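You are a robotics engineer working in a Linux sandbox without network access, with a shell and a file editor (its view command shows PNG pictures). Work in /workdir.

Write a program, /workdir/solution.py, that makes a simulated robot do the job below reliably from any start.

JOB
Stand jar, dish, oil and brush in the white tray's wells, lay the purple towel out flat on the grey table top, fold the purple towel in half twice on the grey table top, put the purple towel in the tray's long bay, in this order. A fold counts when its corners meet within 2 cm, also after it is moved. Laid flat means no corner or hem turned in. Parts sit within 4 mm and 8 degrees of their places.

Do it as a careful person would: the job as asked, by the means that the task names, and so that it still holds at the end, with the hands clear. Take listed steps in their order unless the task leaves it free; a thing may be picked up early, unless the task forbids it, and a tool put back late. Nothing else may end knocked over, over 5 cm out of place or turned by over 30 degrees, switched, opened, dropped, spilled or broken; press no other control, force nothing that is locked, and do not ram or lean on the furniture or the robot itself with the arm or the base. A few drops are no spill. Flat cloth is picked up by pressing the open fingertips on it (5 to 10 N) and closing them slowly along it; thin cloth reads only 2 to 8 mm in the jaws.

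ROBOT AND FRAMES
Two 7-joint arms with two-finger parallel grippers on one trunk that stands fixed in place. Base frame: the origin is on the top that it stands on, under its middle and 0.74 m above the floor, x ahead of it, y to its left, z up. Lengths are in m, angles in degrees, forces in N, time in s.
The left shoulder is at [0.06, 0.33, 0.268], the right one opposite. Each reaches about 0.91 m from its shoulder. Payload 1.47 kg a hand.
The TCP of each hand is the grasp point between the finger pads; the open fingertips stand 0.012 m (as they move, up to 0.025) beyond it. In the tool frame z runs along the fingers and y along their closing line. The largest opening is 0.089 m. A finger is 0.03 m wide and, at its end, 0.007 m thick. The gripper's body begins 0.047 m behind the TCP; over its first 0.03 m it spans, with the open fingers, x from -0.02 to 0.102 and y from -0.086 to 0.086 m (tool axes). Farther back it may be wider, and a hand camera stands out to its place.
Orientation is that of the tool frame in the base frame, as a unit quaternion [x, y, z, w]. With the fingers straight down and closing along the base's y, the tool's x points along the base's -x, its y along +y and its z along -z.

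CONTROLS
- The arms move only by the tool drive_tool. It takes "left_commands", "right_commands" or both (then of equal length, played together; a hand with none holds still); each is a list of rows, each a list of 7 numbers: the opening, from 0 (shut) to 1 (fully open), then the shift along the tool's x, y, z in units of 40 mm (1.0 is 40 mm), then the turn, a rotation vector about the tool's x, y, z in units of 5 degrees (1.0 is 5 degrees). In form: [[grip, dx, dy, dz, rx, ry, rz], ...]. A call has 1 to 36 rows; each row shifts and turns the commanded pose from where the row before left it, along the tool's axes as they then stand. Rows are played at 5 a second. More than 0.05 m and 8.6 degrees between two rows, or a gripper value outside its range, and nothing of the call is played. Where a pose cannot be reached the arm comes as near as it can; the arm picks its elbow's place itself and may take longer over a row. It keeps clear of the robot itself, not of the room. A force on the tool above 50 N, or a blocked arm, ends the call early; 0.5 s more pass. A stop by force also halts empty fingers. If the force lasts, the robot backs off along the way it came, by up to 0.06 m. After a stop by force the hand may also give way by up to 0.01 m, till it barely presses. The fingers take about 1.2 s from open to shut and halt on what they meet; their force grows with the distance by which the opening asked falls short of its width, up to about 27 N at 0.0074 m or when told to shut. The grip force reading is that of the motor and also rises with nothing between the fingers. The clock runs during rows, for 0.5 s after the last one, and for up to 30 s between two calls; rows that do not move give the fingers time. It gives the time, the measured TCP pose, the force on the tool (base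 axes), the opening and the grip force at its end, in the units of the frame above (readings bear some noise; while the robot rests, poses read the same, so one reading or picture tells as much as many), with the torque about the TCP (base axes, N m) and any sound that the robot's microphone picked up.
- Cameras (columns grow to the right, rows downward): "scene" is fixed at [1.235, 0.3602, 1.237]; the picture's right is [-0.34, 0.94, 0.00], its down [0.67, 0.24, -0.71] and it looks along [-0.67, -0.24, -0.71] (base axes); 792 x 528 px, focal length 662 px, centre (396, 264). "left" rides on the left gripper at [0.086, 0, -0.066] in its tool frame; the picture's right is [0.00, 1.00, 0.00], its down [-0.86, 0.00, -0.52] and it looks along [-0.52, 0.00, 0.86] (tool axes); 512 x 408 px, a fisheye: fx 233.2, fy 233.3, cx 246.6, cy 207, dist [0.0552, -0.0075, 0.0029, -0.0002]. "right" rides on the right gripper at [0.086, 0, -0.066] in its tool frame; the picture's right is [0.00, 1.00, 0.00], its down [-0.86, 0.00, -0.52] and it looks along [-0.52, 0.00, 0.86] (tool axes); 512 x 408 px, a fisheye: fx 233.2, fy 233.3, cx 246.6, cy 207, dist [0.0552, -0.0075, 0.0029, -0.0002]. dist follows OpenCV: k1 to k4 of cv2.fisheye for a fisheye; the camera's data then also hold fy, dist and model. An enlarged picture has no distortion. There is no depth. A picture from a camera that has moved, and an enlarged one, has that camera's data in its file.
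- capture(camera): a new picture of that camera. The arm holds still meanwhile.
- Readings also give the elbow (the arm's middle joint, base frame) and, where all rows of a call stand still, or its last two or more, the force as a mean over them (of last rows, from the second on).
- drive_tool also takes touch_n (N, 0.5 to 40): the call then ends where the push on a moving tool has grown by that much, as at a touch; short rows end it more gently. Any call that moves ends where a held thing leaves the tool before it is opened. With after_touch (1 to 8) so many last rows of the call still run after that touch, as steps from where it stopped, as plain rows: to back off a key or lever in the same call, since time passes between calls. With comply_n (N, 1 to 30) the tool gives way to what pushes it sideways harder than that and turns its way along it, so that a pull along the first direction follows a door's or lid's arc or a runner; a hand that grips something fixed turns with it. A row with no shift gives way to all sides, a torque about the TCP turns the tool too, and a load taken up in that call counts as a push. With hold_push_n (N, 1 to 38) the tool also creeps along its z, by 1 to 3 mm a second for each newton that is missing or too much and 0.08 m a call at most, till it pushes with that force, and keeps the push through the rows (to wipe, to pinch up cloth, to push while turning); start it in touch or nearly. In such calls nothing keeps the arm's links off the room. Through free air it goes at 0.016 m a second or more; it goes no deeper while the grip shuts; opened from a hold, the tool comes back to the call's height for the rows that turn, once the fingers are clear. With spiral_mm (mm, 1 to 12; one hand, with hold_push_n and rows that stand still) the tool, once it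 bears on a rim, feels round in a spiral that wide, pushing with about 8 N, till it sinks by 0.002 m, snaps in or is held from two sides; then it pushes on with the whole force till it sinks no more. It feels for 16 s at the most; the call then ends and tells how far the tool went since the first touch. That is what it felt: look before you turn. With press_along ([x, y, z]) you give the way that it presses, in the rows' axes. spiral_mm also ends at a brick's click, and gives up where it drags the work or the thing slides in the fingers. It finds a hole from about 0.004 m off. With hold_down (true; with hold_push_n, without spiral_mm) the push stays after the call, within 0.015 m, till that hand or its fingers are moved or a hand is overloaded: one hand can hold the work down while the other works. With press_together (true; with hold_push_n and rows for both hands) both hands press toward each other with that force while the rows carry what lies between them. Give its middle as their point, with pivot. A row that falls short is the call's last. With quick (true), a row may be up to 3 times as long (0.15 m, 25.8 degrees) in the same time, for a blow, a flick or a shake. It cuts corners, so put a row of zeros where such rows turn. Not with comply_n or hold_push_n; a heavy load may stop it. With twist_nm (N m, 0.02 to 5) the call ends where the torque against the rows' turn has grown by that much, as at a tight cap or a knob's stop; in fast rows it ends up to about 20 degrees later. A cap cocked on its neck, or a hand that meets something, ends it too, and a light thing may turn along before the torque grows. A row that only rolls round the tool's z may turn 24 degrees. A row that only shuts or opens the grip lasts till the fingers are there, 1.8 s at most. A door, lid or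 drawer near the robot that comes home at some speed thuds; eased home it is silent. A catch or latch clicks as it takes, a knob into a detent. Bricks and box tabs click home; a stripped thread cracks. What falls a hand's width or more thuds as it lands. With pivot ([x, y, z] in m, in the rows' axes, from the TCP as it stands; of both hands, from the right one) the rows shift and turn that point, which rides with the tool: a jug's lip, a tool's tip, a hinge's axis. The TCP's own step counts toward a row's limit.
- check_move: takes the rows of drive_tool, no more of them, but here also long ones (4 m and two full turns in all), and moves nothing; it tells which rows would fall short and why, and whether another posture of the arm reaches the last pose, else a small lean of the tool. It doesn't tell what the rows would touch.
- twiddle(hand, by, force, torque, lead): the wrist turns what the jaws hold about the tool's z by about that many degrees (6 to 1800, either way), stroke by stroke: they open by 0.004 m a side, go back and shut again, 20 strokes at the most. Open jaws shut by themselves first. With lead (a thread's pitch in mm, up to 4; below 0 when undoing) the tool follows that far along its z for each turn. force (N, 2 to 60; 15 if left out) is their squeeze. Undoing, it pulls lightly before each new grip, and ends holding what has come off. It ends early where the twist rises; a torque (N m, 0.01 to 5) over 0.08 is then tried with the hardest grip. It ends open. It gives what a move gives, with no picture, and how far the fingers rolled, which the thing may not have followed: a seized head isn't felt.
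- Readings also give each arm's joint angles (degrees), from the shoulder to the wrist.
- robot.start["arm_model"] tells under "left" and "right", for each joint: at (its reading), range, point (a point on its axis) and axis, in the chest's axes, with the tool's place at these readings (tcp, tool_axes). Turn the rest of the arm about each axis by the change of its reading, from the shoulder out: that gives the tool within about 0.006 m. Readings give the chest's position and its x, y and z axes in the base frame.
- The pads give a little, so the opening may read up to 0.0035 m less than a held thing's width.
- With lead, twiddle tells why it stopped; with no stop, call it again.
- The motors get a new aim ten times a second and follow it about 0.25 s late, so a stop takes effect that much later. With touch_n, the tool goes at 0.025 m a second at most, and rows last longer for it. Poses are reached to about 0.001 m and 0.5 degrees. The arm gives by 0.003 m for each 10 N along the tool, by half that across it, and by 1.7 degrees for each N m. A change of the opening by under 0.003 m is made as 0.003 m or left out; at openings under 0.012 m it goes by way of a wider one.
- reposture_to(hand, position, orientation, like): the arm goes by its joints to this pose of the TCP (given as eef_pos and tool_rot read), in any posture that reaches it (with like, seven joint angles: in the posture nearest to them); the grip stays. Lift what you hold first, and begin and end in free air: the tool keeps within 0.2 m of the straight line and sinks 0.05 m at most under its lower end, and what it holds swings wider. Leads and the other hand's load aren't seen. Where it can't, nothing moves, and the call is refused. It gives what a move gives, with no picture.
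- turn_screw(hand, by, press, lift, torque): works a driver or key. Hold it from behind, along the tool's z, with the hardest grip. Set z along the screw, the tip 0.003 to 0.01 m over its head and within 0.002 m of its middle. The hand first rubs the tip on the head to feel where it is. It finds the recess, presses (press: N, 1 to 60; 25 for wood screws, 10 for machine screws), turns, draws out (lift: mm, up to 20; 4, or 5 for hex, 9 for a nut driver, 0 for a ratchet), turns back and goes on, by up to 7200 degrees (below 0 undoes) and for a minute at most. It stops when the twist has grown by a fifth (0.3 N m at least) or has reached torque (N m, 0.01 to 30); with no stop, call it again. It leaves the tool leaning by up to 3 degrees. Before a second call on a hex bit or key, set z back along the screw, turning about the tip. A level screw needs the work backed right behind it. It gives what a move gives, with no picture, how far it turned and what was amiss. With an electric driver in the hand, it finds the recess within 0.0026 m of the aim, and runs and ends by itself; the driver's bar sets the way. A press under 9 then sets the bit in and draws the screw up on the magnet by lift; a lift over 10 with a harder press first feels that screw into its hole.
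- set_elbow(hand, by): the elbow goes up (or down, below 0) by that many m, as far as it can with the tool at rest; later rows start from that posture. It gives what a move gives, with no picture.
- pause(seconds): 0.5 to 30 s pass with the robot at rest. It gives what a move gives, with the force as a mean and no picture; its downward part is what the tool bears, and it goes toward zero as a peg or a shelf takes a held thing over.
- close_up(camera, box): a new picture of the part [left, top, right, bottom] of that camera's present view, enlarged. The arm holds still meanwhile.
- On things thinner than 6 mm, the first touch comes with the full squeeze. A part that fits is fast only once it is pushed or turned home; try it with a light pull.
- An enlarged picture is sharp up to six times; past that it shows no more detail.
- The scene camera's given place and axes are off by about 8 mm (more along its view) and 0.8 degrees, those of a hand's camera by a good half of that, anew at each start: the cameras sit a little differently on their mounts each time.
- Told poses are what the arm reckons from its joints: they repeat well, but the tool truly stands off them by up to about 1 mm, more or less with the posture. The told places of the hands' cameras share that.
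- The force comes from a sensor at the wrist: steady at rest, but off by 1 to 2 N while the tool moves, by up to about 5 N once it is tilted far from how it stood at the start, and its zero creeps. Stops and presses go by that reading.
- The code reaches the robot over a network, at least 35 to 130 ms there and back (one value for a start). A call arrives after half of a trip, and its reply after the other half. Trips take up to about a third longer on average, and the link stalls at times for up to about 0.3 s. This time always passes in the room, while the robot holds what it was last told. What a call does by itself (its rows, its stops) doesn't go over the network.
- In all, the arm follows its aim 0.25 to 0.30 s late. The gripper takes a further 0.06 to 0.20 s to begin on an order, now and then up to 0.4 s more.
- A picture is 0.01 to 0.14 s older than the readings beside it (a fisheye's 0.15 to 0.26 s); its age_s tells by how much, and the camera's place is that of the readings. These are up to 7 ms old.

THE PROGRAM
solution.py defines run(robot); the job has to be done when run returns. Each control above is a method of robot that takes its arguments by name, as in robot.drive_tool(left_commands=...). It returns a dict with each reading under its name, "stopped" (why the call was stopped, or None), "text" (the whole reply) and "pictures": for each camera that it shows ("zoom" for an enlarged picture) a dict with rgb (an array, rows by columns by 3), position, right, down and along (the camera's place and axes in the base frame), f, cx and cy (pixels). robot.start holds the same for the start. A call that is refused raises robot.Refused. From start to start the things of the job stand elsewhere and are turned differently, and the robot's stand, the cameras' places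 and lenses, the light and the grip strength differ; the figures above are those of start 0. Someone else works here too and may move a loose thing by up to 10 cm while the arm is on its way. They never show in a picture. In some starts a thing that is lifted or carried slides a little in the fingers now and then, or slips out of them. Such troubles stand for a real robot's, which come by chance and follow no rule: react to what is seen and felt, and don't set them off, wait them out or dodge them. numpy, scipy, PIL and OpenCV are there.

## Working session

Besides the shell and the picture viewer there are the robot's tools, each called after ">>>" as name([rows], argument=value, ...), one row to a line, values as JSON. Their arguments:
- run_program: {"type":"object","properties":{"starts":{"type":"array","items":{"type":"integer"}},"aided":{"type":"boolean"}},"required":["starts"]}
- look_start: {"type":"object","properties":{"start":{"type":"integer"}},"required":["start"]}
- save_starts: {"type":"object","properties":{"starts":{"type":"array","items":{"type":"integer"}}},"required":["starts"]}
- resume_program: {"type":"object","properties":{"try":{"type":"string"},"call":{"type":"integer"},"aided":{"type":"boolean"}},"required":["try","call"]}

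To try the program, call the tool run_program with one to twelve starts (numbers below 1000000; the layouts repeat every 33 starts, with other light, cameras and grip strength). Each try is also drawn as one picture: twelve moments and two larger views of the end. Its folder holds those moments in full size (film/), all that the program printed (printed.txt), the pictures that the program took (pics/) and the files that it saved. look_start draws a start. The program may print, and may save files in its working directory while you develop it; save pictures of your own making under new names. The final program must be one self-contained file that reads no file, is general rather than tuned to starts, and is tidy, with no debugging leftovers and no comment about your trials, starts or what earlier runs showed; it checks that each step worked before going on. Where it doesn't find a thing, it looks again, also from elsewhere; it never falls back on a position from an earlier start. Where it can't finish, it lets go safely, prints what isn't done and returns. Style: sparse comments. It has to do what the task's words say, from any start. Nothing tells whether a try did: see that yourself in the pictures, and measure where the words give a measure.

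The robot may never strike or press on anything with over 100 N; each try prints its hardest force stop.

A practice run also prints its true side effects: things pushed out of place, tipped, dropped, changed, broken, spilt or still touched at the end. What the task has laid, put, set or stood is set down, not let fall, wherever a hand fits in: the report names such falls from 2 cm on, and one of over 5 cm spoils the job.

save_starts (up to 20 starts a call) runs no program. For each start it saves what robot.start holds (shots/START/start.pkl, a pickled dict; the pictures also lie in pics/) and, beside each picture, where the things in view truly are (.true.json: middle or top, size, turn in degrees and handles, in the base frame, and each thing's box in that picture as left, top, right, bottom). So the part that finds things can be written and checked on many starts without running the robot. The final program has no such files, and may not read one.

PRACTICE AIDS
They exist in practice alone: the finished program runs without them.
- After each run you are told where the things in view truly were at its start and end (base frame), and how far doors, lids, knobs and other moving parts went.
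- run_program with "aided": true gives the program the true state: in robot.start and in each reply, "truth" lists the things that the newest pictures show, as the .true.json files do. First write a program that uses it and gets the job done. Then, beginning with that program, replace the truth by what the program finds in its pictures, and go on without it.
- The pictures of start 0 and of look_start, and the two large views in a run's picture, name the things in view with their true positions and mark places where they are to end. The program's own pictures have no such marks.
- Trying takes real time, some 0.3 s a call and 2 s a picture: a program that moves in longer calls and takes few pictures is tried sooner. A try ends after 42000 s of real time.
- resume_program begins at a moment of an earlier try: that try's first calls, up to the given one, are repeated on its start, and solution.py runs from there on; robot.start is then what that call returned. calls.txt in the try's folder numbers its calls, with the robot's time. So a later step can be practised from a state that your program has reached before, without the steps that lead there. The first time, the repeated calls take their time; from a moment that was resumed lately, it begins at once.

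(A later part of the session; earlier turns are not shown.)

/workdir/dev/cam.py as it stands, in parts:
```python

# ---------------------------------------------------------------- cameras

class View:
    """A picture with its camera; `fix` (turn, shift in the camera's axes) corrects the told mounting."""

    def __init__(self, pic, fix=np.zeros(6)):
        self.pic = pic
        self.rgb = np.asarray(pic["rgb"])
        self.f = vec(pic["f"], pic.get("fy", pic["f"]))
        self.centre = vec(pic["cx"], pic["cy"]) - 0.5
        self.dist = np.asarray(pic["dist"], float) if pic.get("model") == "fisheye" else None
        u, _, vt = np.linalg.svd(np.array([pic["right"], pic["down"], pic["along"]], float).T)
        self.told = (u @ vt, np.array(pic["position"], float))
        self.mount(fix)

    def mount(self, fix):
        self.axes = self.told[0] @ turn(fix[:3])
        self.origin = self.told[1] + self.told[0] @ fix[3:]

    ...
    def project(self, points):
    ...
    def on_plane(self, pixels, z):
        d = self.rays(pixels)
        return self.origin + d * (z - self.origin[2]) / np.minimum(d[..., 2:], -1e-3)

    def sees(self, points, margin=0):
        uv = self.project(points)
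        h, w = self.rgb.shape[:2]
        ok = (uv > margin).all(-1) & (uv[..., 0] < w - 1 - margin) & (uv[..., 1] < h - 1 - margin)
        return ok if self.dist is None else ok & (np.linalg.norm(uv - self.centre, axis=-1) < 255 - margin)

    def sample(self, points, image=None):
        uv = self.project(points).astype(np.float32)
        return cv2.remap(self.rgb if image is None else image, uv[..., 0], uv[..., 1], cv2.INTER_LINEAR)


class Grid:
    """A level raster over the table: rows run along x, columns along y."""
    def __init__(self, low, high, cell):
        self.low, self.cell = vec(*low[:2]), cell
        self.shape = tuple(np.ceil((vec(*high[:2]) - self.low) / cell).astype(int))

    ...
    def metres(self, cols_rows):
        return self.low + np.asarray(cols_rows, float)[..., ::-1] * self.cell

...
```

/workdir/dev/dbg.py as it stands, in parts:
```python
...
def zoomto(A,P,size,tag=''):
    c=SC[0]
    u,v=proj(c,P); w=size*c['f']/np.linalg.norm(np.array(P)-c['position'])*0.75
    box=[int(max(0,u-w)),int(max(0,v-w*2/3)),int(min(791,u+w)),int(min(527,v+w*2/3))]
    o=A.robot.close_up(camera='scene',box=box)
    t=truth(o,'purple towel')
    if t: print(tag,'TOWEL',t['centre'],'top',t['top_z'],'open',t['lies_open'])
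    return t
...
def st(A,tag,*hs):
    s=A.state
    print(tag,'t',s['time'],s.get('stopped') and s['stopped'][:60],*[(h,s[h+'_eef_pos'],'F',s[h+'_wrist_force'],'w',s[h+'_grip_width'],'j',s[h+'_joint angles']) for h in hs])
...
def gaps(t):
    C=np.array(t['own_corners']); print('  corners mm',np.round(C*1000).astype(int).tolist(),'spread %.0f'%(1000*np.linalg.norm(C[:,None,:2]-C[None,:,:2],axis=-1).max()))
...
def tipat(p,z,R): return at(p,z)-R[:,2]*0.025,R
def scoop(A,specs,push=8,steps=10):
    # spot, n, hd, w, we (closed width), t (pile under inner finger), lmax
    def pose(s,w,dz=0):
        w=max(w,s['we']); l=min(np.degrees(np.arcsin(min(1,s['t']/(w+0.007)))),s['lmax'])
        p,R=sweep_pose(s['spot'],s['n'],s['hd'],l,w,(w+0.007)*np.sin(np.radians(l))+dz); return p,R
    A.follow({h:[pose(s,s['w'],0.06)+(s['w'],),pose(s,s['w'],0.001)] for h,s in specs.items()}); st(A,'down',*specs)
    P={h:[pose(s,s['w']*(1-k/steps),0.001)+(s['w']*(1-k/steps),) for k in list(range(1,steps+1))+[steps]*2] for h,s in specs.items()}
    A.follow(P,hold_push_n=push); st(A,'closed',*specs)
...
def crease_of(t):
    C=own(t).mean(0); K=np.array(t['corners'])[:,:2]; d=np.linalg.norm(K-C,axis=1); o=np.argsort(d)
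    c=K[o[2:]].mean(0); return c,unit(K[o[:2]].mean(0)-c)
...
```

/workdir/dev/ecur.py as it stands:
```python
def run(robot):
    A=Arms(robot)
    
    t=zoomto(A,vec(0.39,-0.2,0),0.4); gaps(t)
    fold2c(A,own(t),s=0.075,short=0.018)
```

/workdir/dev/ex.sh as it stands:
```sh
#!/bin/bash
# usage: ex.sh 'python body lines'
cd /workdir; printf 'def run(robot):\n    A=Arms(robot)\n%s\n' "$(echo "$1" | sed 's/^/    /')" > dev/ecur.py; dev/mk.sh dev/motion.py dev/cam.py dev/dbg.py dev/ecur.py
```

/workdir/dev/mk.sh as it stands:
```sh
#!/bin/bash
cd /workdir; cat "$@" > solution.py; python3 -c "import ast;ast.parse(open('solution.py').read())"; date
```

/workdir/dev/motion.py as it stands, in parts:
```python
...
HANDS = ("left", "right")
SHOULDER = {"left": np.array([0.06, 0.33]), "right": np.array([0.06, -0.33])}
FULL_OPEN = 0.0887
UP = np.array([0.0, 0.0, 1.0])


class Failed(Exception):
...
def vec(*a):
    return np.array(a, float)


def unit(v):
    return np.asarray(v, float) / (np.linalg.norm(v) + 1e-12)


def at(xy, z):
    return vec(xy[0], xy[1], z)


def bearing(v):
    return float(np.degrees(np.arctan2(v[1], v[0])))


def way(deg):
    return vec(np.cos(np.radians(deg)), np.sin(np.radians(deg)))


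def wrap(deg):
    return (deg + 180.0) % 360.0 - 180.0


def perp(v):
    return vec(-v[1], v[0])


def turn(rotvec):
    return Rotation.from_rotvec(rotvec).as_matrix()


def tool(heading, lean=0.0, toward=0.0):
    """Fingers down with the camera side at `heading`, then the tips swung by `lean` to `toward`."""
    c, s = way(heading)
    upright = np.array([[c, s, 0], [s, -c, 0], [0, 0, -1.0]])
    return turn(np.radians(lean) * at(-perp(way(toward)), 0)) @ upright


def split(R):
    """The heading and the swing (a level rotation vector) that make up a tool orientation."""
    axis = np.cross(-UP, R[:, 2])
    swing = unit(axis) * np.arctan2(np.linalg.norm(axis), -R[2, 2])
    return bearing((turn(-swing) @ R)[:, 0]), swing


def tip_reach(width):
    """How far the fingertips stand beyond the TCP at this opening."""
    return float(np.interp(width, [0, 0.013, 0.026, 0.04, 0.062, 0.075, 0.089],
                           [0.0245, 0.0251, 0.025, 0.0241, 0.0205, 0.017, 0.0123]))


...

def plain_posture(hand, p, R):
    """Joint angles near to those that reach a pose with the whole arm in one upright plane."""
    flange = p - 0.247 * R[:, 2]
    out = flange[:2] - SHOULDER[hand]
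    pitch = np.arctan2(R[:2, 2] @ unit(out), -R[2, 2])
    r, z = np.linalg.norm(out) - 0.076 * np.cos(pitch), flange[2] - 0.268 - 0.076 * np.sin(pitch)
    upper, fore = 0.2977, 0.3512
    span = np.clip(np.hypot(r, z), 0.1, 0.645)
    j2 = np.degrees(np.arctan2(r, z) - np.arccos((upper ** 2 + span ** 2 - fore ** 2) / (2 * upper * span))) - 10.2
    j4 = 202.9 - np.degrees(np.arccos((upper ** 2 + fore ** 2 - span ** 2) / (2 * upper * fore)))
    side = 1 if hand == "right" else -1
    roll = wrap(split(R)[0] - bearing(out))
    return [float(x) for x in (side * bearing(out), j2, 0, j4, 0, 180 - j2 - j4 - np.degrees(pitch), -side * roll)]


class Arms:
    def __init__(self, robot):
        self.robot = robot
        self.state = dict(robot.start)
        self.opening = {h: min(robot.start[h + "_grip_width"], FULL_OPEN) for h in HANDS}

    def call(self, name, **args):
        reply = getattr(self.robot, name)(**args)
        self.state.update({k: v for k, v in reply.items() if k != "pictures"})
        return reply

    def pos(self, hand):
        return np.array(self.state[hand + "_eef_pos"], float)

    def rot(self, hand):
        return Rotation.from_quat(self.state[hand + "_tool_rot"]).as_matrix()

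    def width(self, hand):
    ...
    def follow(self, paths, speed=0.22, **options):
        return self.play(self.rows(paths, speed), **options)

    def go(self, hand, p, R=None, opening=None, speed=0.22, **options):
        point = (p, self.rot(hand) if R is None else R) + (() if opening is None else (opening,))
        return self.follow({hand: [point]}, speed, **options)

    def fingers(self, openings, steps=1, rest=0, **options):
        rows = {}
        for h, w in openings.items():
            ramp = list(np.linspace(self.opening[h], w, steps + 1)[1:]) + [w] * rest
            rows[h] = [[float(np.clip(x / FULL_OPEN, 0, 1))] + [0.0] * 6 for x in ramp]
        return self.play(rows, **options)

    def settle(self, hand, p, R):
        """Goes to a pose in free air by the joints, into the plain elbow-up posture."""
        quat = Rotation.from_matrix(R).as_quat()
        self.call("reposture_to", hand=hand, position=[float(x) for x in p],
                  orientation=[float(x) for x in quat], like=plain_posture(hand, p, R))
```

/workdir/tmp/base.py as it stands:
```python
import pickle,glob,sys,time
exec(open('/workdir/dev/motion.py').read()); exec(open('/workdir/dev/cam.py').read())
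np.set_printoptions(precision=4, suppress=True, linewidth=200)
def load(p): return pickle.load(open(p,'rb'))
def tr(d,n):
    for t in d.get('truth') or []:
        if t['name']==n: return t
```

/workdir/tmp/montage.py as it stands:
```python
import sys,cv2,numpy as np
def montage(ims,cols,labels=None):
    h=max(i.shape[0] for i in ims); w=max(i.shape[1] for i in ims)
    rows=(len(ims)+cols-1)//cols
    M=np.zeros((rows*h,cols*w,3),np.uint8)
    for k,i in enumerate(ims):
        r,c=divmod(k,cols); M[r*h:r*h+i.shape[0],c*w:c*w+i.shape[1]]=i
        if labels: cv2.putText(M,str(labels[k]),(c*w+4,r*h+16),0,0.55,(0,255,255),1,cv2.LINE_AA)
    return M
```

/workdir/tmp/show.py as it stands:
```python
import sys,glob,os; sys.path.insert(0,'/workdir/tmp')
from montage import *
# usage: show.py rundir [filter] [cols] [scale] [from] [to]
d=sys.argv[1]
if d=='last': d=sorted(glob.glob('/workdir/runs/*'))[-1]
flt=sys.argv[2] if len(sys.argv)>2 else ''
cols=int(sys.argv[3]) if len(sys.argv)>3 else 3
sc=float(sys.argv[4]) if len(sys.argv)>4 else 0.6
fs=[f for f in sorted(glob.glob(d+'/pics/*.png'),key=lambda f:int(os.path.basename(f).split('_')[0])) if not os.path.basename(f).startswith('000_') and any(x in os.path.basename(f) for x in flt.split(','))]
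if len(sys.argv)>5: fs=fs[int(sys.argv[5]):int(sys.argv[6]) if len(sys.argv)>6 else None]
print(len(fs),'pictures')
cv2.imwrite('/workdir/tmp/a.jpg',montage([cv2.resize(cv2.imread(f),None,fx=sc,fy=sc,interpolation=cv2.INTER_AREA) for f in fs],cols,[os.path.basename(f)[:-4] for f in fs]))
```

>>> resume_program(try="016_start0", call=79, aided=true)

```text
start 0: the program ran to its end; ended at 186 s after 12 calls; force stops 0; side effects: none; picture: runs/033_start0/film.png
truly, at the start (base frame, m): manicure tray middle [0.312, 0.238, 0.009], turned -98.0 degrees; hand cream jar middle [0.237, -0.255, 0.024], turned 22.0 degrees; dappen dish middle [0.228, -0.388, 0.02], turned -107.0 degrees; cuticle oil bottle middle [0.316, -0.495, 0.044], turned 0.0 degrees; dust brush middle [0.199, -0.51, 0.013], turned -85.0 degrees; purple towel middle [0.48, -0.365, 0.022], its own corners [[0.4, -0.291, 0.027], [0.607, -0.33, 0.004], [0.48, -0.478, 0.003], [0.477, -0.289, 0.007]], 27% lying open; grey table top top [0.225, -0.05, 0.0], turned 90.0 degrees; tray's long bay top [0.276, 0.243, 0.004], turned -98.0 degrees
truly, at the end (base frame, m): manicure tray middle [0.312, 0.238, 0.009], turned -98.0 degrees; hand cream jar middle [0.237, -0.255, 0.024], turned 22.0 degrees; dappen dish middle [0.228, -0.388, 0.02], turned -107.0 degrees; cuticle oil bottle middle [0.316, -0.495, 0.044], turned 0.0 degrees; dust brush middle [0.199, -0.51, 0.013], turned -85.0 degrees; purple towel middle [0.39, -0.313, 0.013], its own corners [[0.324, -0.422, 0.016], [0.335, -0.411, 0.027], [0.334, -0.41, 0.003], [0.332, -0.41, 0.009]], 28% lying open; grey table top top [0.225, -0.05, 0.0], turned 90.0 degrees; tray's long bay top [0.276, 0.243, 0.004],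 turned -98.0 degrees; care board middle [0.279, -0.385, 0.003], turned 93.0 degrees
 TOWEL [0.384, -0.205, 0.007] top 0.022 open 0.52
  corners mm [[307, -1, 14], [313, 4, 3], [336, -412, 3], [333, -413, 10]] spread 417
down t 164.6 None ('right', [0.3866, -0.0008, 0.0273], 'F', [0.0, 0.2, 0.4], 'w', 0.0536, 'j', [48.8, 21.5, -1.7, 124.8, -7.8, 39.2, 50.1])
closed t 172.5 None ('right', [0.3866, -0.0136, 0.0264], 'F', [1.0, 1.1, 8.3], 'w', 0.0068, 'j', [55.9, 28.6, -5.0, 113.6, -17.0, 57.8, 59.4])
end t 179.0 None ('right', [0.4085, -0.4112, 0.0331], 'F', [0.0, -2.3, -1.0], 'w', 0.0041, 'j', [13.2, 38.1, -51.3, 124.7, 59.2, 89.1, -80.5])
 TOWEL [0.39, -0.313, 0.014] top 0.051 open 0.27
  corners mm [[325, -422, 20], [345, -404, 51], [335, -410, 3], [332, -410, 10]] spread 27
 TOWEL [0.39, -0.313, 0.013] top 0.045 open 0.28
  corners mm [[324, -422, 16], [335, -411, 27], [334, -410, 3], [332, -410, 9]] spread 16
[[0.311, -0.207, 0.017], [0.324, -0.422, 0.016], [0.47, -0.41, 0.003], [0.456, -0.221, 0.014]]
```

```bash
cd /workdir; python3 tmp/show.py last 'zoom' 3 0.7 -3
```

```text
3 pictures
```

View /workdir/tmp/a.jpg

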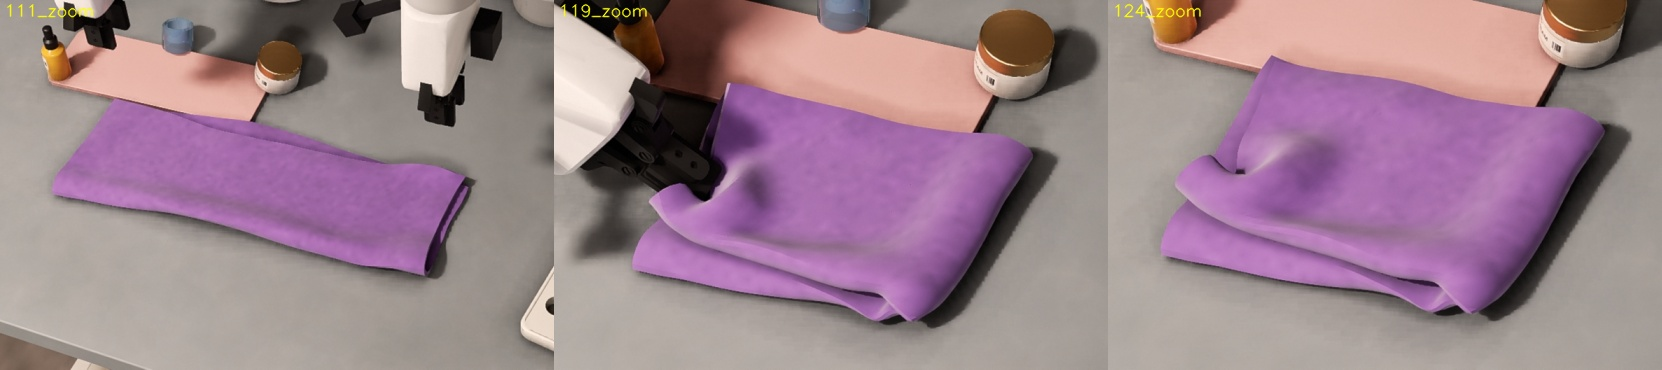

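```bash
cd /workdir; cat >> dev/dbg.py <<'EOF'
def dragIn(A,t,H,D=0.036,tt=0.015,lean=20,dlean=-15,push=6,zc=0.06,yend=0.05,w=0.04,side=1,zl=0.02):
    h='left'; c,n=crease_of(t); hd=bearing(side*perp(n)); print('crease',c,n,hd)
    A.settle(h,at(c,0.15),tool(hd))
    scoop(A,{h:dict(spot=c+n*D,n=n,hd=hd,w=D+0.024,we=0.014,t=tt,lmax=lean)},push=push)
    def T(p,z,n,l=dlean): return tipat(p,z,tool(bearing(side*perp(n)),l,bearing(n)))
    p=c+n*(D-0.008); n2=vec(0,-1)
    A.follow({h:[T(p,0.025,n,lean),T(p-n*0.01,0.03,n),T(p-n*0.04,0.035,n),T(vec(H[0],-0.03),0.04,n2)]},0.08); st(A,'drag',h)
    gaps(zoomto(A,vec(H[0],-0.12,0.02),0.3))
    A.follow({h:[T(vec(H[0],0.02),zc,n2),T(H+vec(0,yend-0.06),zc,n2)]},0.08); st(A,'drag',h)
    gaps(zoomto(A,vec(H[0],0.15,0.02),0.35))
    A.follow({h:[T(H+vec(0,yend-0.01),0.04,n2),T(H+vec(0,yend),zl,n2)]},0.06); st(A,'laid',h)
    gaps(zoomto(A,vec(H[0],0.2,0.02),0.3))
    R=A.rot(h); A.go(h,A.pos(h)+vec(0,0.012,0),R,w,speed=0.03); A.fingers({h:w},rest=1); A.go(h,A.pos(h)+UP*0.1,speed=0.1)
    A.go(h,vec(0.3,0.5,0.25))
    t=zoomto(A,vec(H[0],0.2,0.02),0.3); gaps(t); print(t['corners']); return t
EOF
dev/ex.sh '
H=vec(0.39,0.25); trayto(A,H)
t=zoomto(A,vec(0.39,-0.3,0),0.3); gaps(t)
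dragIn(A,t,H,yend=0.035)
'; tail -3 runs/033_start0/calls.txt
```

```text
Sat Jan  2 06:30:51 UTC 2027
89 184.3 s drive_tool
90 185.8 s drive_tool
91 185.9 s close_up
```

>>> resume_program(try="033_start0", call=91, aided=true)

```text
start 0: the program ran to its end; ended at 226 s after 22 calls; force stops 0; side effects: none; picture: runs/034_start0/film.png
truly, at the start (base frame, m): manicure tray middle [0.312, 0.238, 0.009], turned -98.0 degrees; hand cream jar middle [0.237, -0.255, 0.024], turned 22.0 degrees; dappen dish middle [0.228, -0.388, 0.02], turned -107.0 degrees; cuticle oil bottle middle [0.316, -0.495, 0.044], turned 0.0 degrees; dust brush middle [0.199, -0.51, 0.013], turned -85.0 degrees; purple towel middle [0.48, -0.365, 0.022], its own corners [[0.4, -0.291, 0.027], [0.607, -0.33, 0.004], [0.48, -0.478, 0.003], [0.477, -0.289, 0.007]], 27% lying open; grey table top top [0.225, -0.05, 0.0], turned 90.0 degrees; tray's long bay top [0.276, 0.243, 0.004], turned -98.0 degrees
truly, at the end (base frame, m): manicure tray middle [0.39, 0.249, 0.009], turned 0.0 degrees; hand cream jar middle [0.237, -0.255, 0.024], turned 22.0 degrees; dappen dish middle [0.228, -0.388, 0.02], turned -107.0 degrees; cuticle oil bottle middle [0.316, -0.495, 0.044], turned 0.0 degrees; dust brush middle [0.199, -0.51, 0.013], turned -85.0 degrees; purple towel middle [0.392, 0.217, 0.017], its own corners [[0.321, 0.11, 0.019], [0.326, 0.122, 0.029], [0.33, 0.122, 0.007], [0.329, 0.123, 0.013]], 26% lying open; grey table top top [0.225, -0.05, 0.0], turned 90.0 degrees; tray's long bay top [0.39, 0.213, 0.004], turned 0.0 degrees; care board middle [0.279, -0.385, 0.003], turned 93.0 degrees
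 TOWEL [0.39, -0.313, 0.013] top 0.045 open 0.28
  corners mm [[324, -422, 16], [335, -411, 27], [334, -410, 3], [332, -410, 9]] spread 16
crease [ 0.3835 -0.214 ] [ 0.0667 -0.9978] 3.8234876450341764
down t 204.0 None ('left', [0.3842, -0.216, 0.0308], 'F', [0.2, 0.4, 0.5], 'w', 0.06, 'j', [54.0, 39.4, 4.8, 99.0, 5.8, 30.5, 56.4])
closed t 207.8 None ('left', [0.3843, -0.2368, 0.0338], 'F', [-1.1, -0.7, 6.8], 'w', 0.0112, 'j', [49.7, 40.2, 10.3, 101.2, 10.2, 21.1, 51.2])
drag t 213.1 None ('left', [0.3887, -0.0361, 0.0617], 'F', [0.7, -0.1, -0.3], 'w', 0.0104, 'j', [56.9, 26.4, -5.4, 109.4, -8.7, 57.5, 57.5])
 TOWEL [0.391, -0.093, 0.02] top 0.066 open 0.23
  corners mm [[322, -194, 15], [333, -183, 26], [333, -183, 3], [330, -183, 9]] spread 16
drag t 217.3 None ('left', [0.3897, 0.2188, 0.082], 'F', [0.1, -0.1, -0.4], 'w', 0.0104, 'j', [41.1, -3.5, -16.2, 147.1, -20.4, 44.6, 40.7])
 TOWEL [0.391, 0.166, 0.03] top 0.086 open 0.21
  corners mm [[320, 73, 36], [326, 81, 41], [330, 80, 20], [328, 84, 25]] spread 14
laid t 219.5 None ('left', [0.3913, 0.2781, 0.046], 'F', [-0.6, -0.4, 4.6], 'w', 0.0104, 'j', [35.3, -0.7, -20.6, 152.5, -26.8, 34.6, 37.5])
 TOWEL [0.392, 0.214, 0.018] top 0.05 open 0.23
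  corners mm [[321, 111, 19], [326, 122, 29], [330, 122, 7], [329, 123, 13]] spread 14
 TOWEL [0.392, 0.217, 0.017] top 0.042 open 0.26
  corners mm [[321, 110, 19], [326, 122, 29], [330, 122, 7], [329, 123, 13]] spread 15
[[0.319, 0.324, 0.022], [0.321, 0.11, 0.019], [0.467, 0.116, 0.011], [0.45, 0.314, 0.02]]
```

```bash
cd /workdir; python3 tmp/show.py last 'zoom' 4 0.55 -4
```

```text
4 pictures
```

View /workdir/tmp/a.jpg

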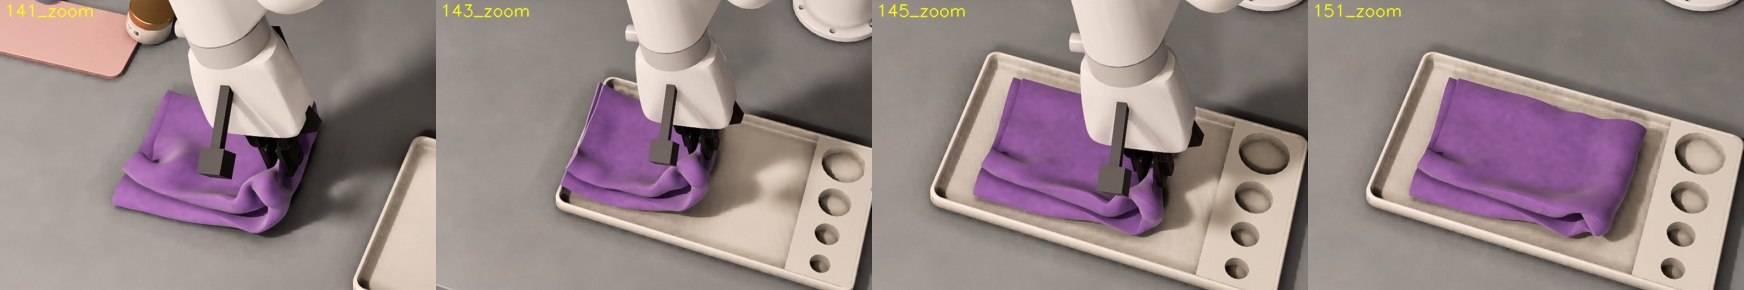

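```bash
cd /workdir; cat > dev/tray.py <<'EOF'


# ---------------------------------------------------------------- tray

TRAY_HALF = vec(0.100, 0.175)
TRAY_TOP = 0.018
PLATE_TOP = 0.017
BAY_FLOOR = 0.004
BAY = (vec(-0.095, -0.169), vec(0.095, 0.097))
WELLS = {"jar": (-0.065, 0.133, 0.026), "dish": (-0.009, 0.133, 0.019),
         "oil": (0.036, 0.133, 0.014), "brush": (0.076, 0.133, 0.0115)}


def on_tray(pose, xy):
    """Tray coordinates (wells towards +y) to the table's; a pose is x, y and a turn."""
    xy = np.asarray(xy, float)
    return pose[:2] + xy[..., :1] * way(pose[2]) + xy[..., 1:2] * perp(way(pose[2]))


def off_tray(pose, xy):
    d = np.asarray(xy, float)[..., :2] - pose[:2]
    return np.stack([d @ way(pose[2]), d @ perp(way(pose[2]))], -1)


def tray_edges(wells):
    """Rows of x, y, z, the normal towards the darker side, and 1 on a well's brim."""
    edges = []
    for n in (vec(1, 0), vec(0, 1), vec(-1, 0), vec(0, -1)):
        half = abs(perp(n) @ TRAY_HALF) - 0.02
        edges += [(*(n * TRAY_HALF + perp(n) * s), TRAY_TOP, *n, 0) for s in np.arange(-half, half, 0.005)]
    for x, y, r in (WELLS[name] for name in wells):
        edges += [(*(vec(x, y) + r * way(a)), PLATE_TOP, *-way(a), 1) for a in np.arange(0, 360, 0.18 / r)]
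    return np.array(edges)


def spot_tray(view):
    """A rough pose of the tray and how well its outline stands out there."""
    grid = Grid((0.0, -0.25), (0.75, 0.72), 0.003)
    points = grid.points(TRAY_TOP)
    light = cv2.GaussianBlur(view.sample(points, view.light()), (0, 0), 1.0)
    usable = ndimage.binary_erosion(view.sees(points, 3), iterations=3)
    slope = [np.clip(g * usable / 0.06, -1, 1).astype(np.float32) for g in np.gradient(light)]
    slope = [cv2.GaussianBlur(g, (0, 0), 1.0) for g in slope]
    edges, half = tray_edges(WELLS), 70
    best = (-np.inf, None)
    for angle in np.arange(0, 360, 2.0):
        pose = vec(0, 0, angle)
        i, j = np.round(on_tray(pose, edges[:, :2]) / grid.cell).astype(int).T + half
        score = 0
        for g, n in zip(slope, on_tray(pose, edges[:, 3:5]).T):
            pattern = np.zeros((2 * half + 1,) * 2, np.float32)
            pattern[i, j] = -n / len(edges)
            score = score + cv2.filter2D(g, -1, pattern, borderType=cv2.BORDER_CONSTANT)
        _, top, _, where = cv2.minMaxLoc(score)
        if top > best[0]:
            best = (top, vec(*grid.metres(where), wrap(angle)))
    return best[1], best[0]


def trace_tray(view, pose, edges, reach):
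    """The pixels where the picture shows these edges, looked for along their normals."""
    spots, normals = on_tray(pose, edges[:, :2]), on_tray(pose, edges[:, 3:5]) - pose[:2]
    steps = np.linspace(-reach, reach, 41)
    line = np.dstack([spots[:, None] + steps[:, None] * normals[:, None], np.repeat(edges[:, 2:3], 41, 1)])
    profile = view.sample(line, view.light())
    drop = -ndimage.gaussian_filter1d(profile, 0.0006 / (steps[1] - steps[0]) + 0.5, axis=1, order=1, mode="nearest")
    rows = np.arange(len(edges))
    k = np.argmax(drop * np.exp(-0.7 * (steps / reach) ** 2), axis=1).clip(1, 39)
    a, b, c = (drop[rows, k + d] for d in (-1, 0, 1))
    shift = np.clip((a - c) / (2 * np.minimum(a - 2 * b + c, -1e-9)), -1, 1) * (steps[1] - steps[0])
    found = line[rows, k] + np.column_stack([normals * shift[:, None], 0 * shift])
    skyline = (edges[:, 5] > 0) | (((spots - view.origin[:2]) * normals).sum(1) > -0.01)
    sharp = b / (steps[1] - steps[0]) > 12
    keep = skyline & sharp & (k > 1) & (k < 39) & view.sees(found, 4) & ~view.behind_hand(found)
    return view.project(found[keep]), edges[keep]


def fit_tray(views, pose, wells=WELLS, calibrate=False):
    """Refines the tray's pose, and if asked the camera's mounting; also gives the share of edges met."""
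    edges = tray_edges(wells)
    x = np.concatenate([pose, np.zeros(2), views[0].fix])
    prior = vec(0, 0, 0, 1500, 1500, 60, 60, 60, 120, 120, 120)
    free = len(x) if calibrate else 5

    def misses(part):
        y = np.concatenate([part, x[free:]])
        out = []
        for view, (pixels, e) in zip(views, traced):
            view.mount(y[5:])
            off = ((off_tray(y[:3], view.on_plane(pixels, e[:, 2:3])) - e[:, :2]) * e[:, 3:5]).sum(1)
            out.append((off - y[3:5][e[:, 5].astype(int)]) / 0.0004)
        return np.concatenate(out + [(y * prior)[3:free]])

    for reach in (0.016, 0.009, 0.005, 0.003, 0.002):
        rough = reach > 0.006
        traced = [trace_tray(v, x[:3], edges[edges[:, 5] == 0] if rough else edges, reach) for v in views]
        if sum(len(e) for _, e in traced) < 40:
            return pose, views[0].fix, 0.0
        x[:free] = least_squares(misses, x[:free], loss="cauchy", f_scale=reach / 0.002,
                                 x_scale=np.where(np.arange(free) == 2, 0.3, 0.002)).x
        met = np.sum(np.abs(misses(x[:free])[:3 - free]) < 2.5)
    return vec(x[0], x[1], wrap(x[2])), x[5:], met / (len(edges) * len(views))
EOF
python3 - <<'EOF'
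import re
s=open('/workdir/dev/cam.py').read()
s=s.replace('''    def __init__(self, pic, fix=np.zeros(6)):
        self.pic = pic
''','''    def __init__(self, pic, fix=np.zeros(6), hand=None):
        self.hand = hand
        self.cache = {}
''')
s=s.replace('''    def mount(self, fix):
''','''    def mount(self, fix):
        self.fix = np.array(fix)
''')
s=s.replace('''    def sample(self, points, image=None):''','''    def behind_hand(self, points):
        """Whether the camera's own gripper may stand in the line of sight."""
        if self.hand is None:
            return np.zeros(np.shape(points)[:-1], bool)
        R, width = self.hand
        d = (np.asarray(points) - self.origin) @ R
        x, y = (CAMERA[k] + d[..., k] / np.maximum(d[..., 2], 1e-4) * (tip_reach(width) - CAMERA[2]) for k in (0, 1))
        return (x < -0.07) | ((x < 0.023) & (np.abs(y) > width / 2 - 0.006))

    def light(self):
        if "light" not in self.cache:
            self.cache["light"] = np.log(self.rgb.astype(np.float32).mean(2) + 30)
        return self.cache["light"]

    def sample(self, points, image=None):''')
s=s.replace('''# ---------------------------------------------------------------- cameras
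''','''# ---------------------------------------------------------------- cameras

CAMERA = vec(0.086, 0.0, -0.066)

''')
open('/workdir/dev/cam.py','w').write(s)
EOF
cat >> tmp/base.py <<'EOF'
exec(open('/workdir/dev/tray.py').read())
def mkview(d,fix=np.zeros(6)):
    h=d['cam']; S=d['state']
    return View(d['pic'],fix,None if h=='scene' else (Rotation.from_quat(S[h+'_tool_rot']).as_matrix(),S[h+'_grip_width']))
EOF
python3 - <<'EOF'
exec(open('tmp/base.py').read())
for s in (0,1,2,3):
    D=load(f'runs/029_start{s}/views.pkl'); t=tr(D[0],'manicure tray'); print('truth',t['centre'],t['yaw'])
    for h in HANDS:
        V=[mkview(d) for d in D if d['cam']==h and d['tag'] in('tray','wells')]
        t0=time.time(); p,q=spot_tray(V[0]); t1=time.time()
        p2,fix,m=fit_tray(V,p,calibrate=True)
        print(h,p,'%.2f'%q,p2,np.degrees(fix[:3]).round(2),(fix[3:]*1000).round(1),'%.2f'%m,'t %.1f %.1f'%(t1-t0,time.time()-t1))
        print('    single',[ (np.round((fit_tray([v],p2)[0]-p2)*vec(1000,1000,1),1).tolist()) for v in V])
EOF
```

```text
truth [0.312, 0.238, 0.009] -98.0
left [  0.312   0.236 -98.   ] 0.87 [  0.312    0.2377 -98.3006] [-0.19 -0.17  0.67] [-1.6  0.5 -0.8] 0.85 t 1.3 0.2
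    single [[-0.1, -0.1, 0.2], [0.1, 0.1, -0.1], [-0.0, -0.1, -0.0], [0.0, 0.0, 0.0], [0.0, 0.0, 0.0]]
right [   0.318    0.242 -100.   ] 0.70 [  0.3108   0.2377 -97.677 ] [ 0.31  0.46 -0.28] [-0.8 -3.  11.4] 0.95 t 1.3 0.2
    single [[0.0, 0.0, -0.1], [0.0, -0.0, 0.0], [-0.0, -0.0, 0.0]]
truth [0.381, 0.318, 0.009] 128.0
left [  0.387   0.326 128.   ] 0.80 [  0.3802   0.3165 127.9329] [0.46 0.4  0.11] [  0.2  -0.  -14.3] 0.89 t 1.3 0.3
    single [[0.1, 0.1, 0.0], [0.1, 0.0, 0.0], [-0.1, -0.0, 0.0], [-0.3, 0.1, 0.1], [-0.5, -0.0, 0.1]]
right [  0.381   0.311 128.   ] 0.98 [  0.3801   0.3165 127.9923] [0.21 0.48 0.05] [ 0.4 -0.9  3.8] 0.85 t 1.3 0.2
    single [[-0.0, -0.1, 0.0], [0.1, -0.0, -0.0], [-0.2, 0.2, 0.1]]
truth [0.451, 0.306, 0.009] 164.0
left [  0.453   0.299 164.   ] 0.81 [  0.4512   0.3052 163.9043] [-0.09  0.06 -0.07] [-1.4  3.8  2.8] 0.89 t 1.3 0.3
    single [[0.2, 0.4, 0.1], [0.1, -0.2, -0.0], [-0.2, 0.1, -0.0], [-0.1, -0.2, -0.0], [-0.1, -0.4, -0.0]]
right [  0.456   0.299 164.   ] 0.80 [  0.4508   0.3044 163.6694] [ 0.84 -0.15  0.35] [ 4.  -0.9  0.3] 0.81 t 1.3 0.2
    single [[0.4, -0.2, -0.2], [-0.1, 0.2, 0.0], [-0.1, -0.1, 0.0]]
truth [0.359, 0.288, 0.009] -176.0
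left [   0.363    0.287 -176.   ] 0.78 [   0.3577    0.2894 -176.4605] [0.1  0.63 0.57] [-1.8  6.  -3.7] 0.88 t 1.3 0.3
    single [[0.2, 0.5, 0.0], [0.1, -0.5, -0.1], [-0.3, 0.2, 0.0], [0.2, -0.2, -0.1], [0.3, -0.5, -0.2]]
right [   0.366    0.287 -178.   ] 0.71 [   0.3485    0.2922 -171.7956] [ 0.23  2.04 -4.38] [-3.6 -1.2  5.8] 0.87 t 1.3 0.2
    single [[0.3, 0.0, -0.2], [-0.3, 0.0, 0.2], [-0.0, -0.0, 0.0]]
```

```bash
cd /workdir; python3 - <<'EOF'
s=open('/workdir/dev/motion.py').read()
a=s.index('def plain_posture'); b=s.index('class Arms')
s=s[:a]+'''def plain_posture(hand, p, R):
    """The joint angles that reach a pose with the elbow upright, and how many degrees they have to spare."""
    z = R[:, 2]
    head = p - 0.247 * z - at(SHOULDER[hand], 0.268)
    upper, fore = 0.2977, 0.3512
    crank = unit(at(head, 0) - z * (at(head, 0) @ z))
    for _ in range(6):
        wrist = head - 0.076 * crank
        out = at(unit(wrist[:2]), 0)
        reach = np.linalg.norm(wrist)
        span = np.clip(reach, 0.06, 0.648)
        rise = np.arctan2(wrist @ out, wrist[2]) - np.arccos((upper ** 2 + span ** 2 - fore ** 2) / (2 * upper * span))
        j2 = np.degrees(rise) - 10.2
        j4 = 202.9 - np.degrees(np.arccos((upper ** 2 + fore ** 2 - span ** 2) / (2 * upper * fore)))
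        c, s = way(180 - j2 - j4)
        forearm, under = s * out - c * UP, -c * out - s * UP
        crank = unit(crank + 3 * unit(forearm - z * (forearm @ z)))
    side = 1 if hand == "right" else -1
    j5 = side * np.degrees(np.arctan2(z @ np.cross(UP, out), z @ under))
    j6 = np.degrees(np.arccos(np.clip(forearm @ z, -1, 1)))
    j7 = side * np.degrees(np.arctan2(np.cross(crank, R[:, 0]) @ z, crank @ R[:, 0]))
    elbow_x = SHOULDER[hand][0] + upper * np.sin(rise) * out[0]
    spare = min(177 - j4, j6 - 12, 150 - j6, 110 - abs(j5), 170 - abs(j7),
                (0.635 - reach) * 400, (elbow_x - ELBOW_BACK) * 400)
    return [float(x) for x in (side * bearing(out), j2, 0, j4, j5, j6, j7)], spare


def in_reach(hand, p, R):
    return plain_posture(hand, p, R)[1] > 0


'''+s[b:]
s=s.replace('like=plain_posture(hand, p, R))','like=plain_posture(hand, p, R)[0])')
s=s.replace('FULL_OPEN = 0.0887\n','FULL_OPEN = 0.0887\nELBOW_BACK = -0.115  # a screen stands right behind the table\n')
open('/workdir/dev/motion.py','w').write(s)
EOF
python3 - <<'EOF'
exec(open('tmp/base.py').read())
M=load('shots/0/start.pkl')['arm_model']
def fk(h,q):
    m=M[h]; p=vec(*m['tcp']); R=np.array(m['tool_axes']).T
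    for k in range(6,-1,-1):
        T=turn(vec(*m['axis'][k])*np.radians(q[k]-m['at'][k])); o=vec(*m['point'][k]); p=o+T@(p-o); R=T@R
    return p+vec(0,0,0.268),R
rng=np.random.default_rng(0); E=[]
for i in range(600):
    h=HANDS[i%2]; p=at(SHOULDER[h]+way(rng.uniform(-70,70))*rng.uniform(0.1,0.8),rng.uniform(0.02,0.4)); R=tool(rng.uniform(-180,180),rng.uniform(0,70),rng.uniform(-180,180))
    q,sp=plain_posture(h,p,R)
    if sp>0:
        p2,R2=fk(h,q); E.append((np.linalg.norm(p2-p)*1000,np.degrees(Rotation.from_matrix(R2.T@R).magnitude())))
E=np.array(E); print(len(E),np.percentile(E,[50,90,100],axis=0))
for z in (0.025,0.1,0.2,0.3,0.4):
    rs=[r for r in np.arange(0.1,0.9,0.005) if in_reach('right',vec(0.06+r,-0.33,z),tool(0))]; print(z,rs[0],rs[-1])
EOF
```

```text
372 [[  0.56     0.0075]
 [  0.7388   0.0106]
 [152.1059  19.4568]]
0.025 0.23500000000000013 0.7100000000000005
0.1 0.2150000000000001 0.7050000000000005
0.2 0.2500000000000001 0.6850000000000005
0.3 0.2550000000000001 0.6450000000000005
0.4 0.22500000000000012 0.5850000000000004
```

```bash
cd /workdir; python3 - <<'EOF'
s=open('/workdir/dev/motion.py').read()
s=s.replace('''        crank = unit(crank + 3 * unit(forearm - z * (forearm @ z)))
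''','''        change = unit(forearm - z * (forearm @ z)) - crank
        crank = unit(crank + 0.75 * change)
''')
s=s.replace('''(elbow_x - ELBOW_BACK) * 400)
''','''(elbow_x - ELBOW_BACK) * 400, 40 - 1000 * np.linalg.norm(change))
''')
s+='''
    def travel(self, hand, p, R, opening=None, clear=0.2):
        """Rises above what stands on the table, crosses over and comes down to a pose."""
        here = self.pos(hand)
        if here[2] < clear - 0.02:
            self.go(hand, at(here, clear), speed=0.18)
        over = at(p, max(p[2], clear))
        self.settle(hand, over, R)
        if over[2] > p[2] or (opening is not None and abs(opening - self.opening[hand]) > 0.003):
            self.go(hand, p, R, opening)
        self.confirm(hand, p, R)

    def confirm(self, hand, p, R, within=0.006):
        off = Rotation.from_matrix(self.rot(hand).T @ R).magnitude()
        if np.linalg.norm(self.pos(hand) - p) > within or off > np.radians(4):
            raise Failed(f"the {hand} hand did not reach its place")
'''
open('/workdir/dev/motion.py','w').write(s)
EOF
cat > dev/job1.py <<'EOF'


# ---------------------------------------------------------------- the job

PARK = {"left": vec(0.27, 0.62, 0.3), "right": vec(0.27, -0.62, 0.3)}
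WORK_POSE = vec(0.39, 0.25, 0.0)


def radial(hand, xy):
    return bearing(np.asarray(xy)[:2] - SHOULDER[hand])


def handy(hand, xy, z):
    """The nearest place to this one that the upright tool reaches with ease."""
    d = np.asarray(xy)[:2] - SHOULDER[hand]
    return at(SHOULDER[hand] + unit(d) * np.clip(np.linalg.norm(d), 0.29, 0.70 - 0.28 * max(z - 0.05, 0)), z)


class Eyes(Arms):
    """The arms with their cameras."""

    def __init__(self, robot):
        super().__init__(robot)
        self.fix = {h: np.zeros(6) for h in HANDS}

    def shot(self, hand, box=None):
        if box is None:
            pic = self.call("capture", camera=hand)["pictures"][hand]
        else:
            pic = self.call("close_up", camera=hand, box=[int(round(x)) for x in box])["pictures"]["zoom"]
        return View(pic, self.fix[hand], (self.rot(hand), self.width(hand)))

    def look(self, hand, xy, z, heading):
        """A picture from over a place; the heading is kept within the wrist's range."""
        p = handy(hand, xy, z)
        R = tool(radial(hand, p) + np.clip(wrap(heading - radial(hand, p)), -150, 150))
        self.travel(hand, p, R, FULL_OPEN, clear=min(z, 0.2))
        self.fingers({hand: FULL_OPEN})
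        return self.shot(hand)

    def park(self, hand):
        if np.linalg.norm(self.pos(hand) - PARK[hand]) > 0.02:
            self.travel(hand, PARK[hand], tool(radial(hand, PARK[hand])))


class TrayWork(Eyes):
    def __init__(self, robot):
        super().__init__(robot)
        self.tray = None
        self.empty_wells = list(WELLS)

    def find_tray(self):
        """Looks where the tray was last, then around; gives the picture that showed it."""
        near = [] if self.tray is None else [(self.tray[:2], 0.3, self.tray[2] + 180 * (way(self.tray[2])[0] < 0))]
        around = [((0.38, 0.28), 0.36, 0), ((0.38, 0.2), 0.36, 80), ((0.38, 0.36), 0.36, -80), ((0.36, 0.05), 0.36, 0)]
        for xy, z, heading in near + around:
            view = self.look("left", xy, z, heading)
            pose, score = spot_tray(view, self.empty_wells, None if len(self.empty_wells) > 2 else self.tray[2])
            pose, _, met = fit_tray([view], pose, self.empty_wells)
            if score > 0.4 and met > (0.5 if self.fix["left"].any() else 0.1):
                self.tray = pose
                return view
        raise Failed("the tray is nowhere to be seen")

    def calibrate(self, hand):
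        """Works out how the hand's camera sits on its mount, from the tray seen from several sides."""
        for _ in range(3):
            middle = handy(hand, self.tray, 0.3)[:2]
            out = radial(hand, middle)
            side = perp(way(out))
            stops = [(middle - 0.07 * side, 0.27, out + 90), (middle, 0.19, out), (middle + 0.07 * side, 0.27, out - 90),
                     (middle - 0.04 * way(out), 0.31, out + 140)]
            views = [self.look(hand, *stop) for stop in stops]
            pose, fix, met = fit_tray(views, self.tray, self.empty_wells, calibrate=True)
            if met > 0.6:
                self.fix[hand] = fix
                self.tray = pose if hand == "left" else self.tray
                return
            self.park(hand)
            self.find_tray()
            self.park("left")
        raise Failed("the tray's outline does not fit the pictures")

    def tray_route(self, goal):
        """Poses that lead to the goal; large turns are made at the work place, where there is room."""
        start, swing = self.tray, wrap(goal[2] - self.tray[2])
        end = vec(goal[0], goal[1], start[2] + swing)
        stops = [start, end]
        if abs(swing) > 10:
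            stops[1:1] = [at(WORK_POSE, start[2]), at(WORK_POSE, end[2])]
        route = [start]
        for a, b in zip(stops, stops[1:]):
            n = int(max(np.linalg.norm(b[:2] - a[:2]) / 0.014, abs(b[2] - a[2]) / 4.5)) + 1
            route += [a + (b - a) * k / n for k in range(1, n + 1)]
        return route

    def move_tray(self, goal, sides=(1, -1)):
        """Slides the tray by its rim; gives the pose in which it was first taken hold of."""
        taken_at = None
        for _ in range(8):
            self.find_tray()
            if np.linalg.norm(self.tray[:2] - goal[:2]) < 0.004 and abs(wrap(self.tray[2] - goal[2])) < 1.5:
                return self.tray if taken_at is None else taken_at
            route = self.tray_route(goal)
            options = []
            for side in sides:
                for along in (-0.03, -0.07, 0.03):
                    for flip in (90, -90):
                        path = [(at(on_tray(q, (side * 0.0977, along)), 0.031), tool(q[2] + flip)) for q in route]
                        spare = np.minimum.accumulate([plain_posture("left", *q)[1] for q in path])
                        n = int(np.sum(spare > 0))
                        if n > 1 and in_reach("left", at(path[0][0], 0.15), path[0][1]):
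                            options.append((n + min(spare[n - 1], 10) / 20 - abs(along + 0.03), path[:n]))
            if not options:
                raise Failed("the tray's rim is out of reach")
            path = max(options, key=lambda o: o[0])[1]
            p, R = path[0]
            self.travel("left", at(p, 0.075), R, 0.02, clear=0.15)
            if not self.go("left", p, R, touch_n=4):
                self.fingers({"left": 0}, rest=1)
                if 0.002 < self.width("left") < 0.008:
                    taken_at = self.tray if taken_at is None else taken_at
                    self.follow({"left": path[1:]}, 0.08)
                    self.tray = route[len(path) - 1]
                self.fingers({"left": 0.02}, rest=1)
            self.go("left", at(self.pos("left"), 0.15), speed=0.15)
        raise Failed("the tray would not go to its place")
EOF
python3 - <<'EOF'
s=open('/workdir/dev/tray.py').read()
s=s.replace('def spot_tray(view):','def spot_tray(view, wells, turned=None):').replace('edges, half = tray_edges(WELLS), 70','edges, half = tray_edges(wells), 70')
s=s.replace('for angle in np.arange(0, 360, 2.0):','for angle in np.arange(0, 360, 2.0) if turned is None else turned + np.arange(-80, 81, 2.0):')
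s=s.replace('def fit_tray(views, pose, wells=WELLS, calibrate=False)','def fit_tray(views, pose, wells, calibrate=False)')
s=s.replace('1500, 1500, 60, 60, 60, 120, 120, 120','1500, 1500, 120, 120, 120, 150, 150, 100')
open('/workdir/dev/tray.py','w').write(s)
EOF
cat > dev/e20.py <<'EOF'
class Rec(TrayWork):
    D=[]; tag=''
    def call(self,name,**a):
        o=super().call(name,**a)
        if o.get('stopped') or 'leant' in o['text'] or 'short' in o['text']: print('!!',name,o.get('stopped'),[l for l in o['text'].split('\n') if 'leant' in l or 'short' in l])
        if name in('capture','close_up'):
            self.D.append(dict(tag=self.tag,cam=a['camera'],pic=list(o['pictures'].values())[0],truth=o.get('truth'),state={k:v for k,v in self.state.items() if k!='truth'},fix=self.fix.get(a['camera'])))
        return o
def run(robot):
    A=Rec(robot)
    try:
        A.park('right'); A.tag='find'; A.find_tray(); A.tag='cal'; A.calibrate('left'); print('tray',A.tray,np.degrees(A.fix['left'][:3]),A.fix['left'][3:]*1000,A.state['time'])
        A.tag='move'; home=A.move_tray(WORK_POSE); print('now',A.tray,A.state['time'])
        A.tag='wells'
        for hd in (90,-90):
            A.look('left',on_tray(A.tray,(0,0.133)),0.14,hd)
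        A.park('left'); A.tag='cal'; A.calibrate('right'); print(np.degrees(A.fix['right'][:3]),A.fix['right'][3:]*1000,A.state['time'])
        A.tag='items'
        for xy,hd in (((0.33,-0.2),95),((0.35,-0.36),0),((0.28,-0.52),-100)):
            v=A.look('right',xy,0.2,hd); u=v.project(vec(0.26,-0.38,0.02))
            c=np.clip(u,130,(381,277)); A.shot('right',(*(c-130),*(c+130)))
        A.tag='towel'; A.look('right',(0.46,-0.37),0.25,0)
        print('time',A.state['time'])
    finally:
        pickle.dump(A.D,open('views.pkl','wb'))
EOF
cat > dev/dbg0.py <<'EOF'

import time, pickle
np.set_printoptions(precision=4, suppress=True, linewidth=200)
EOF
dev/mk.sh dev/motion.py dev/cam.py dev/tray.py dev/job1.py dev/dbg0.py dev/e20.py
```

```text
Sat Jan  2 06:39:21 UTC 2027
```

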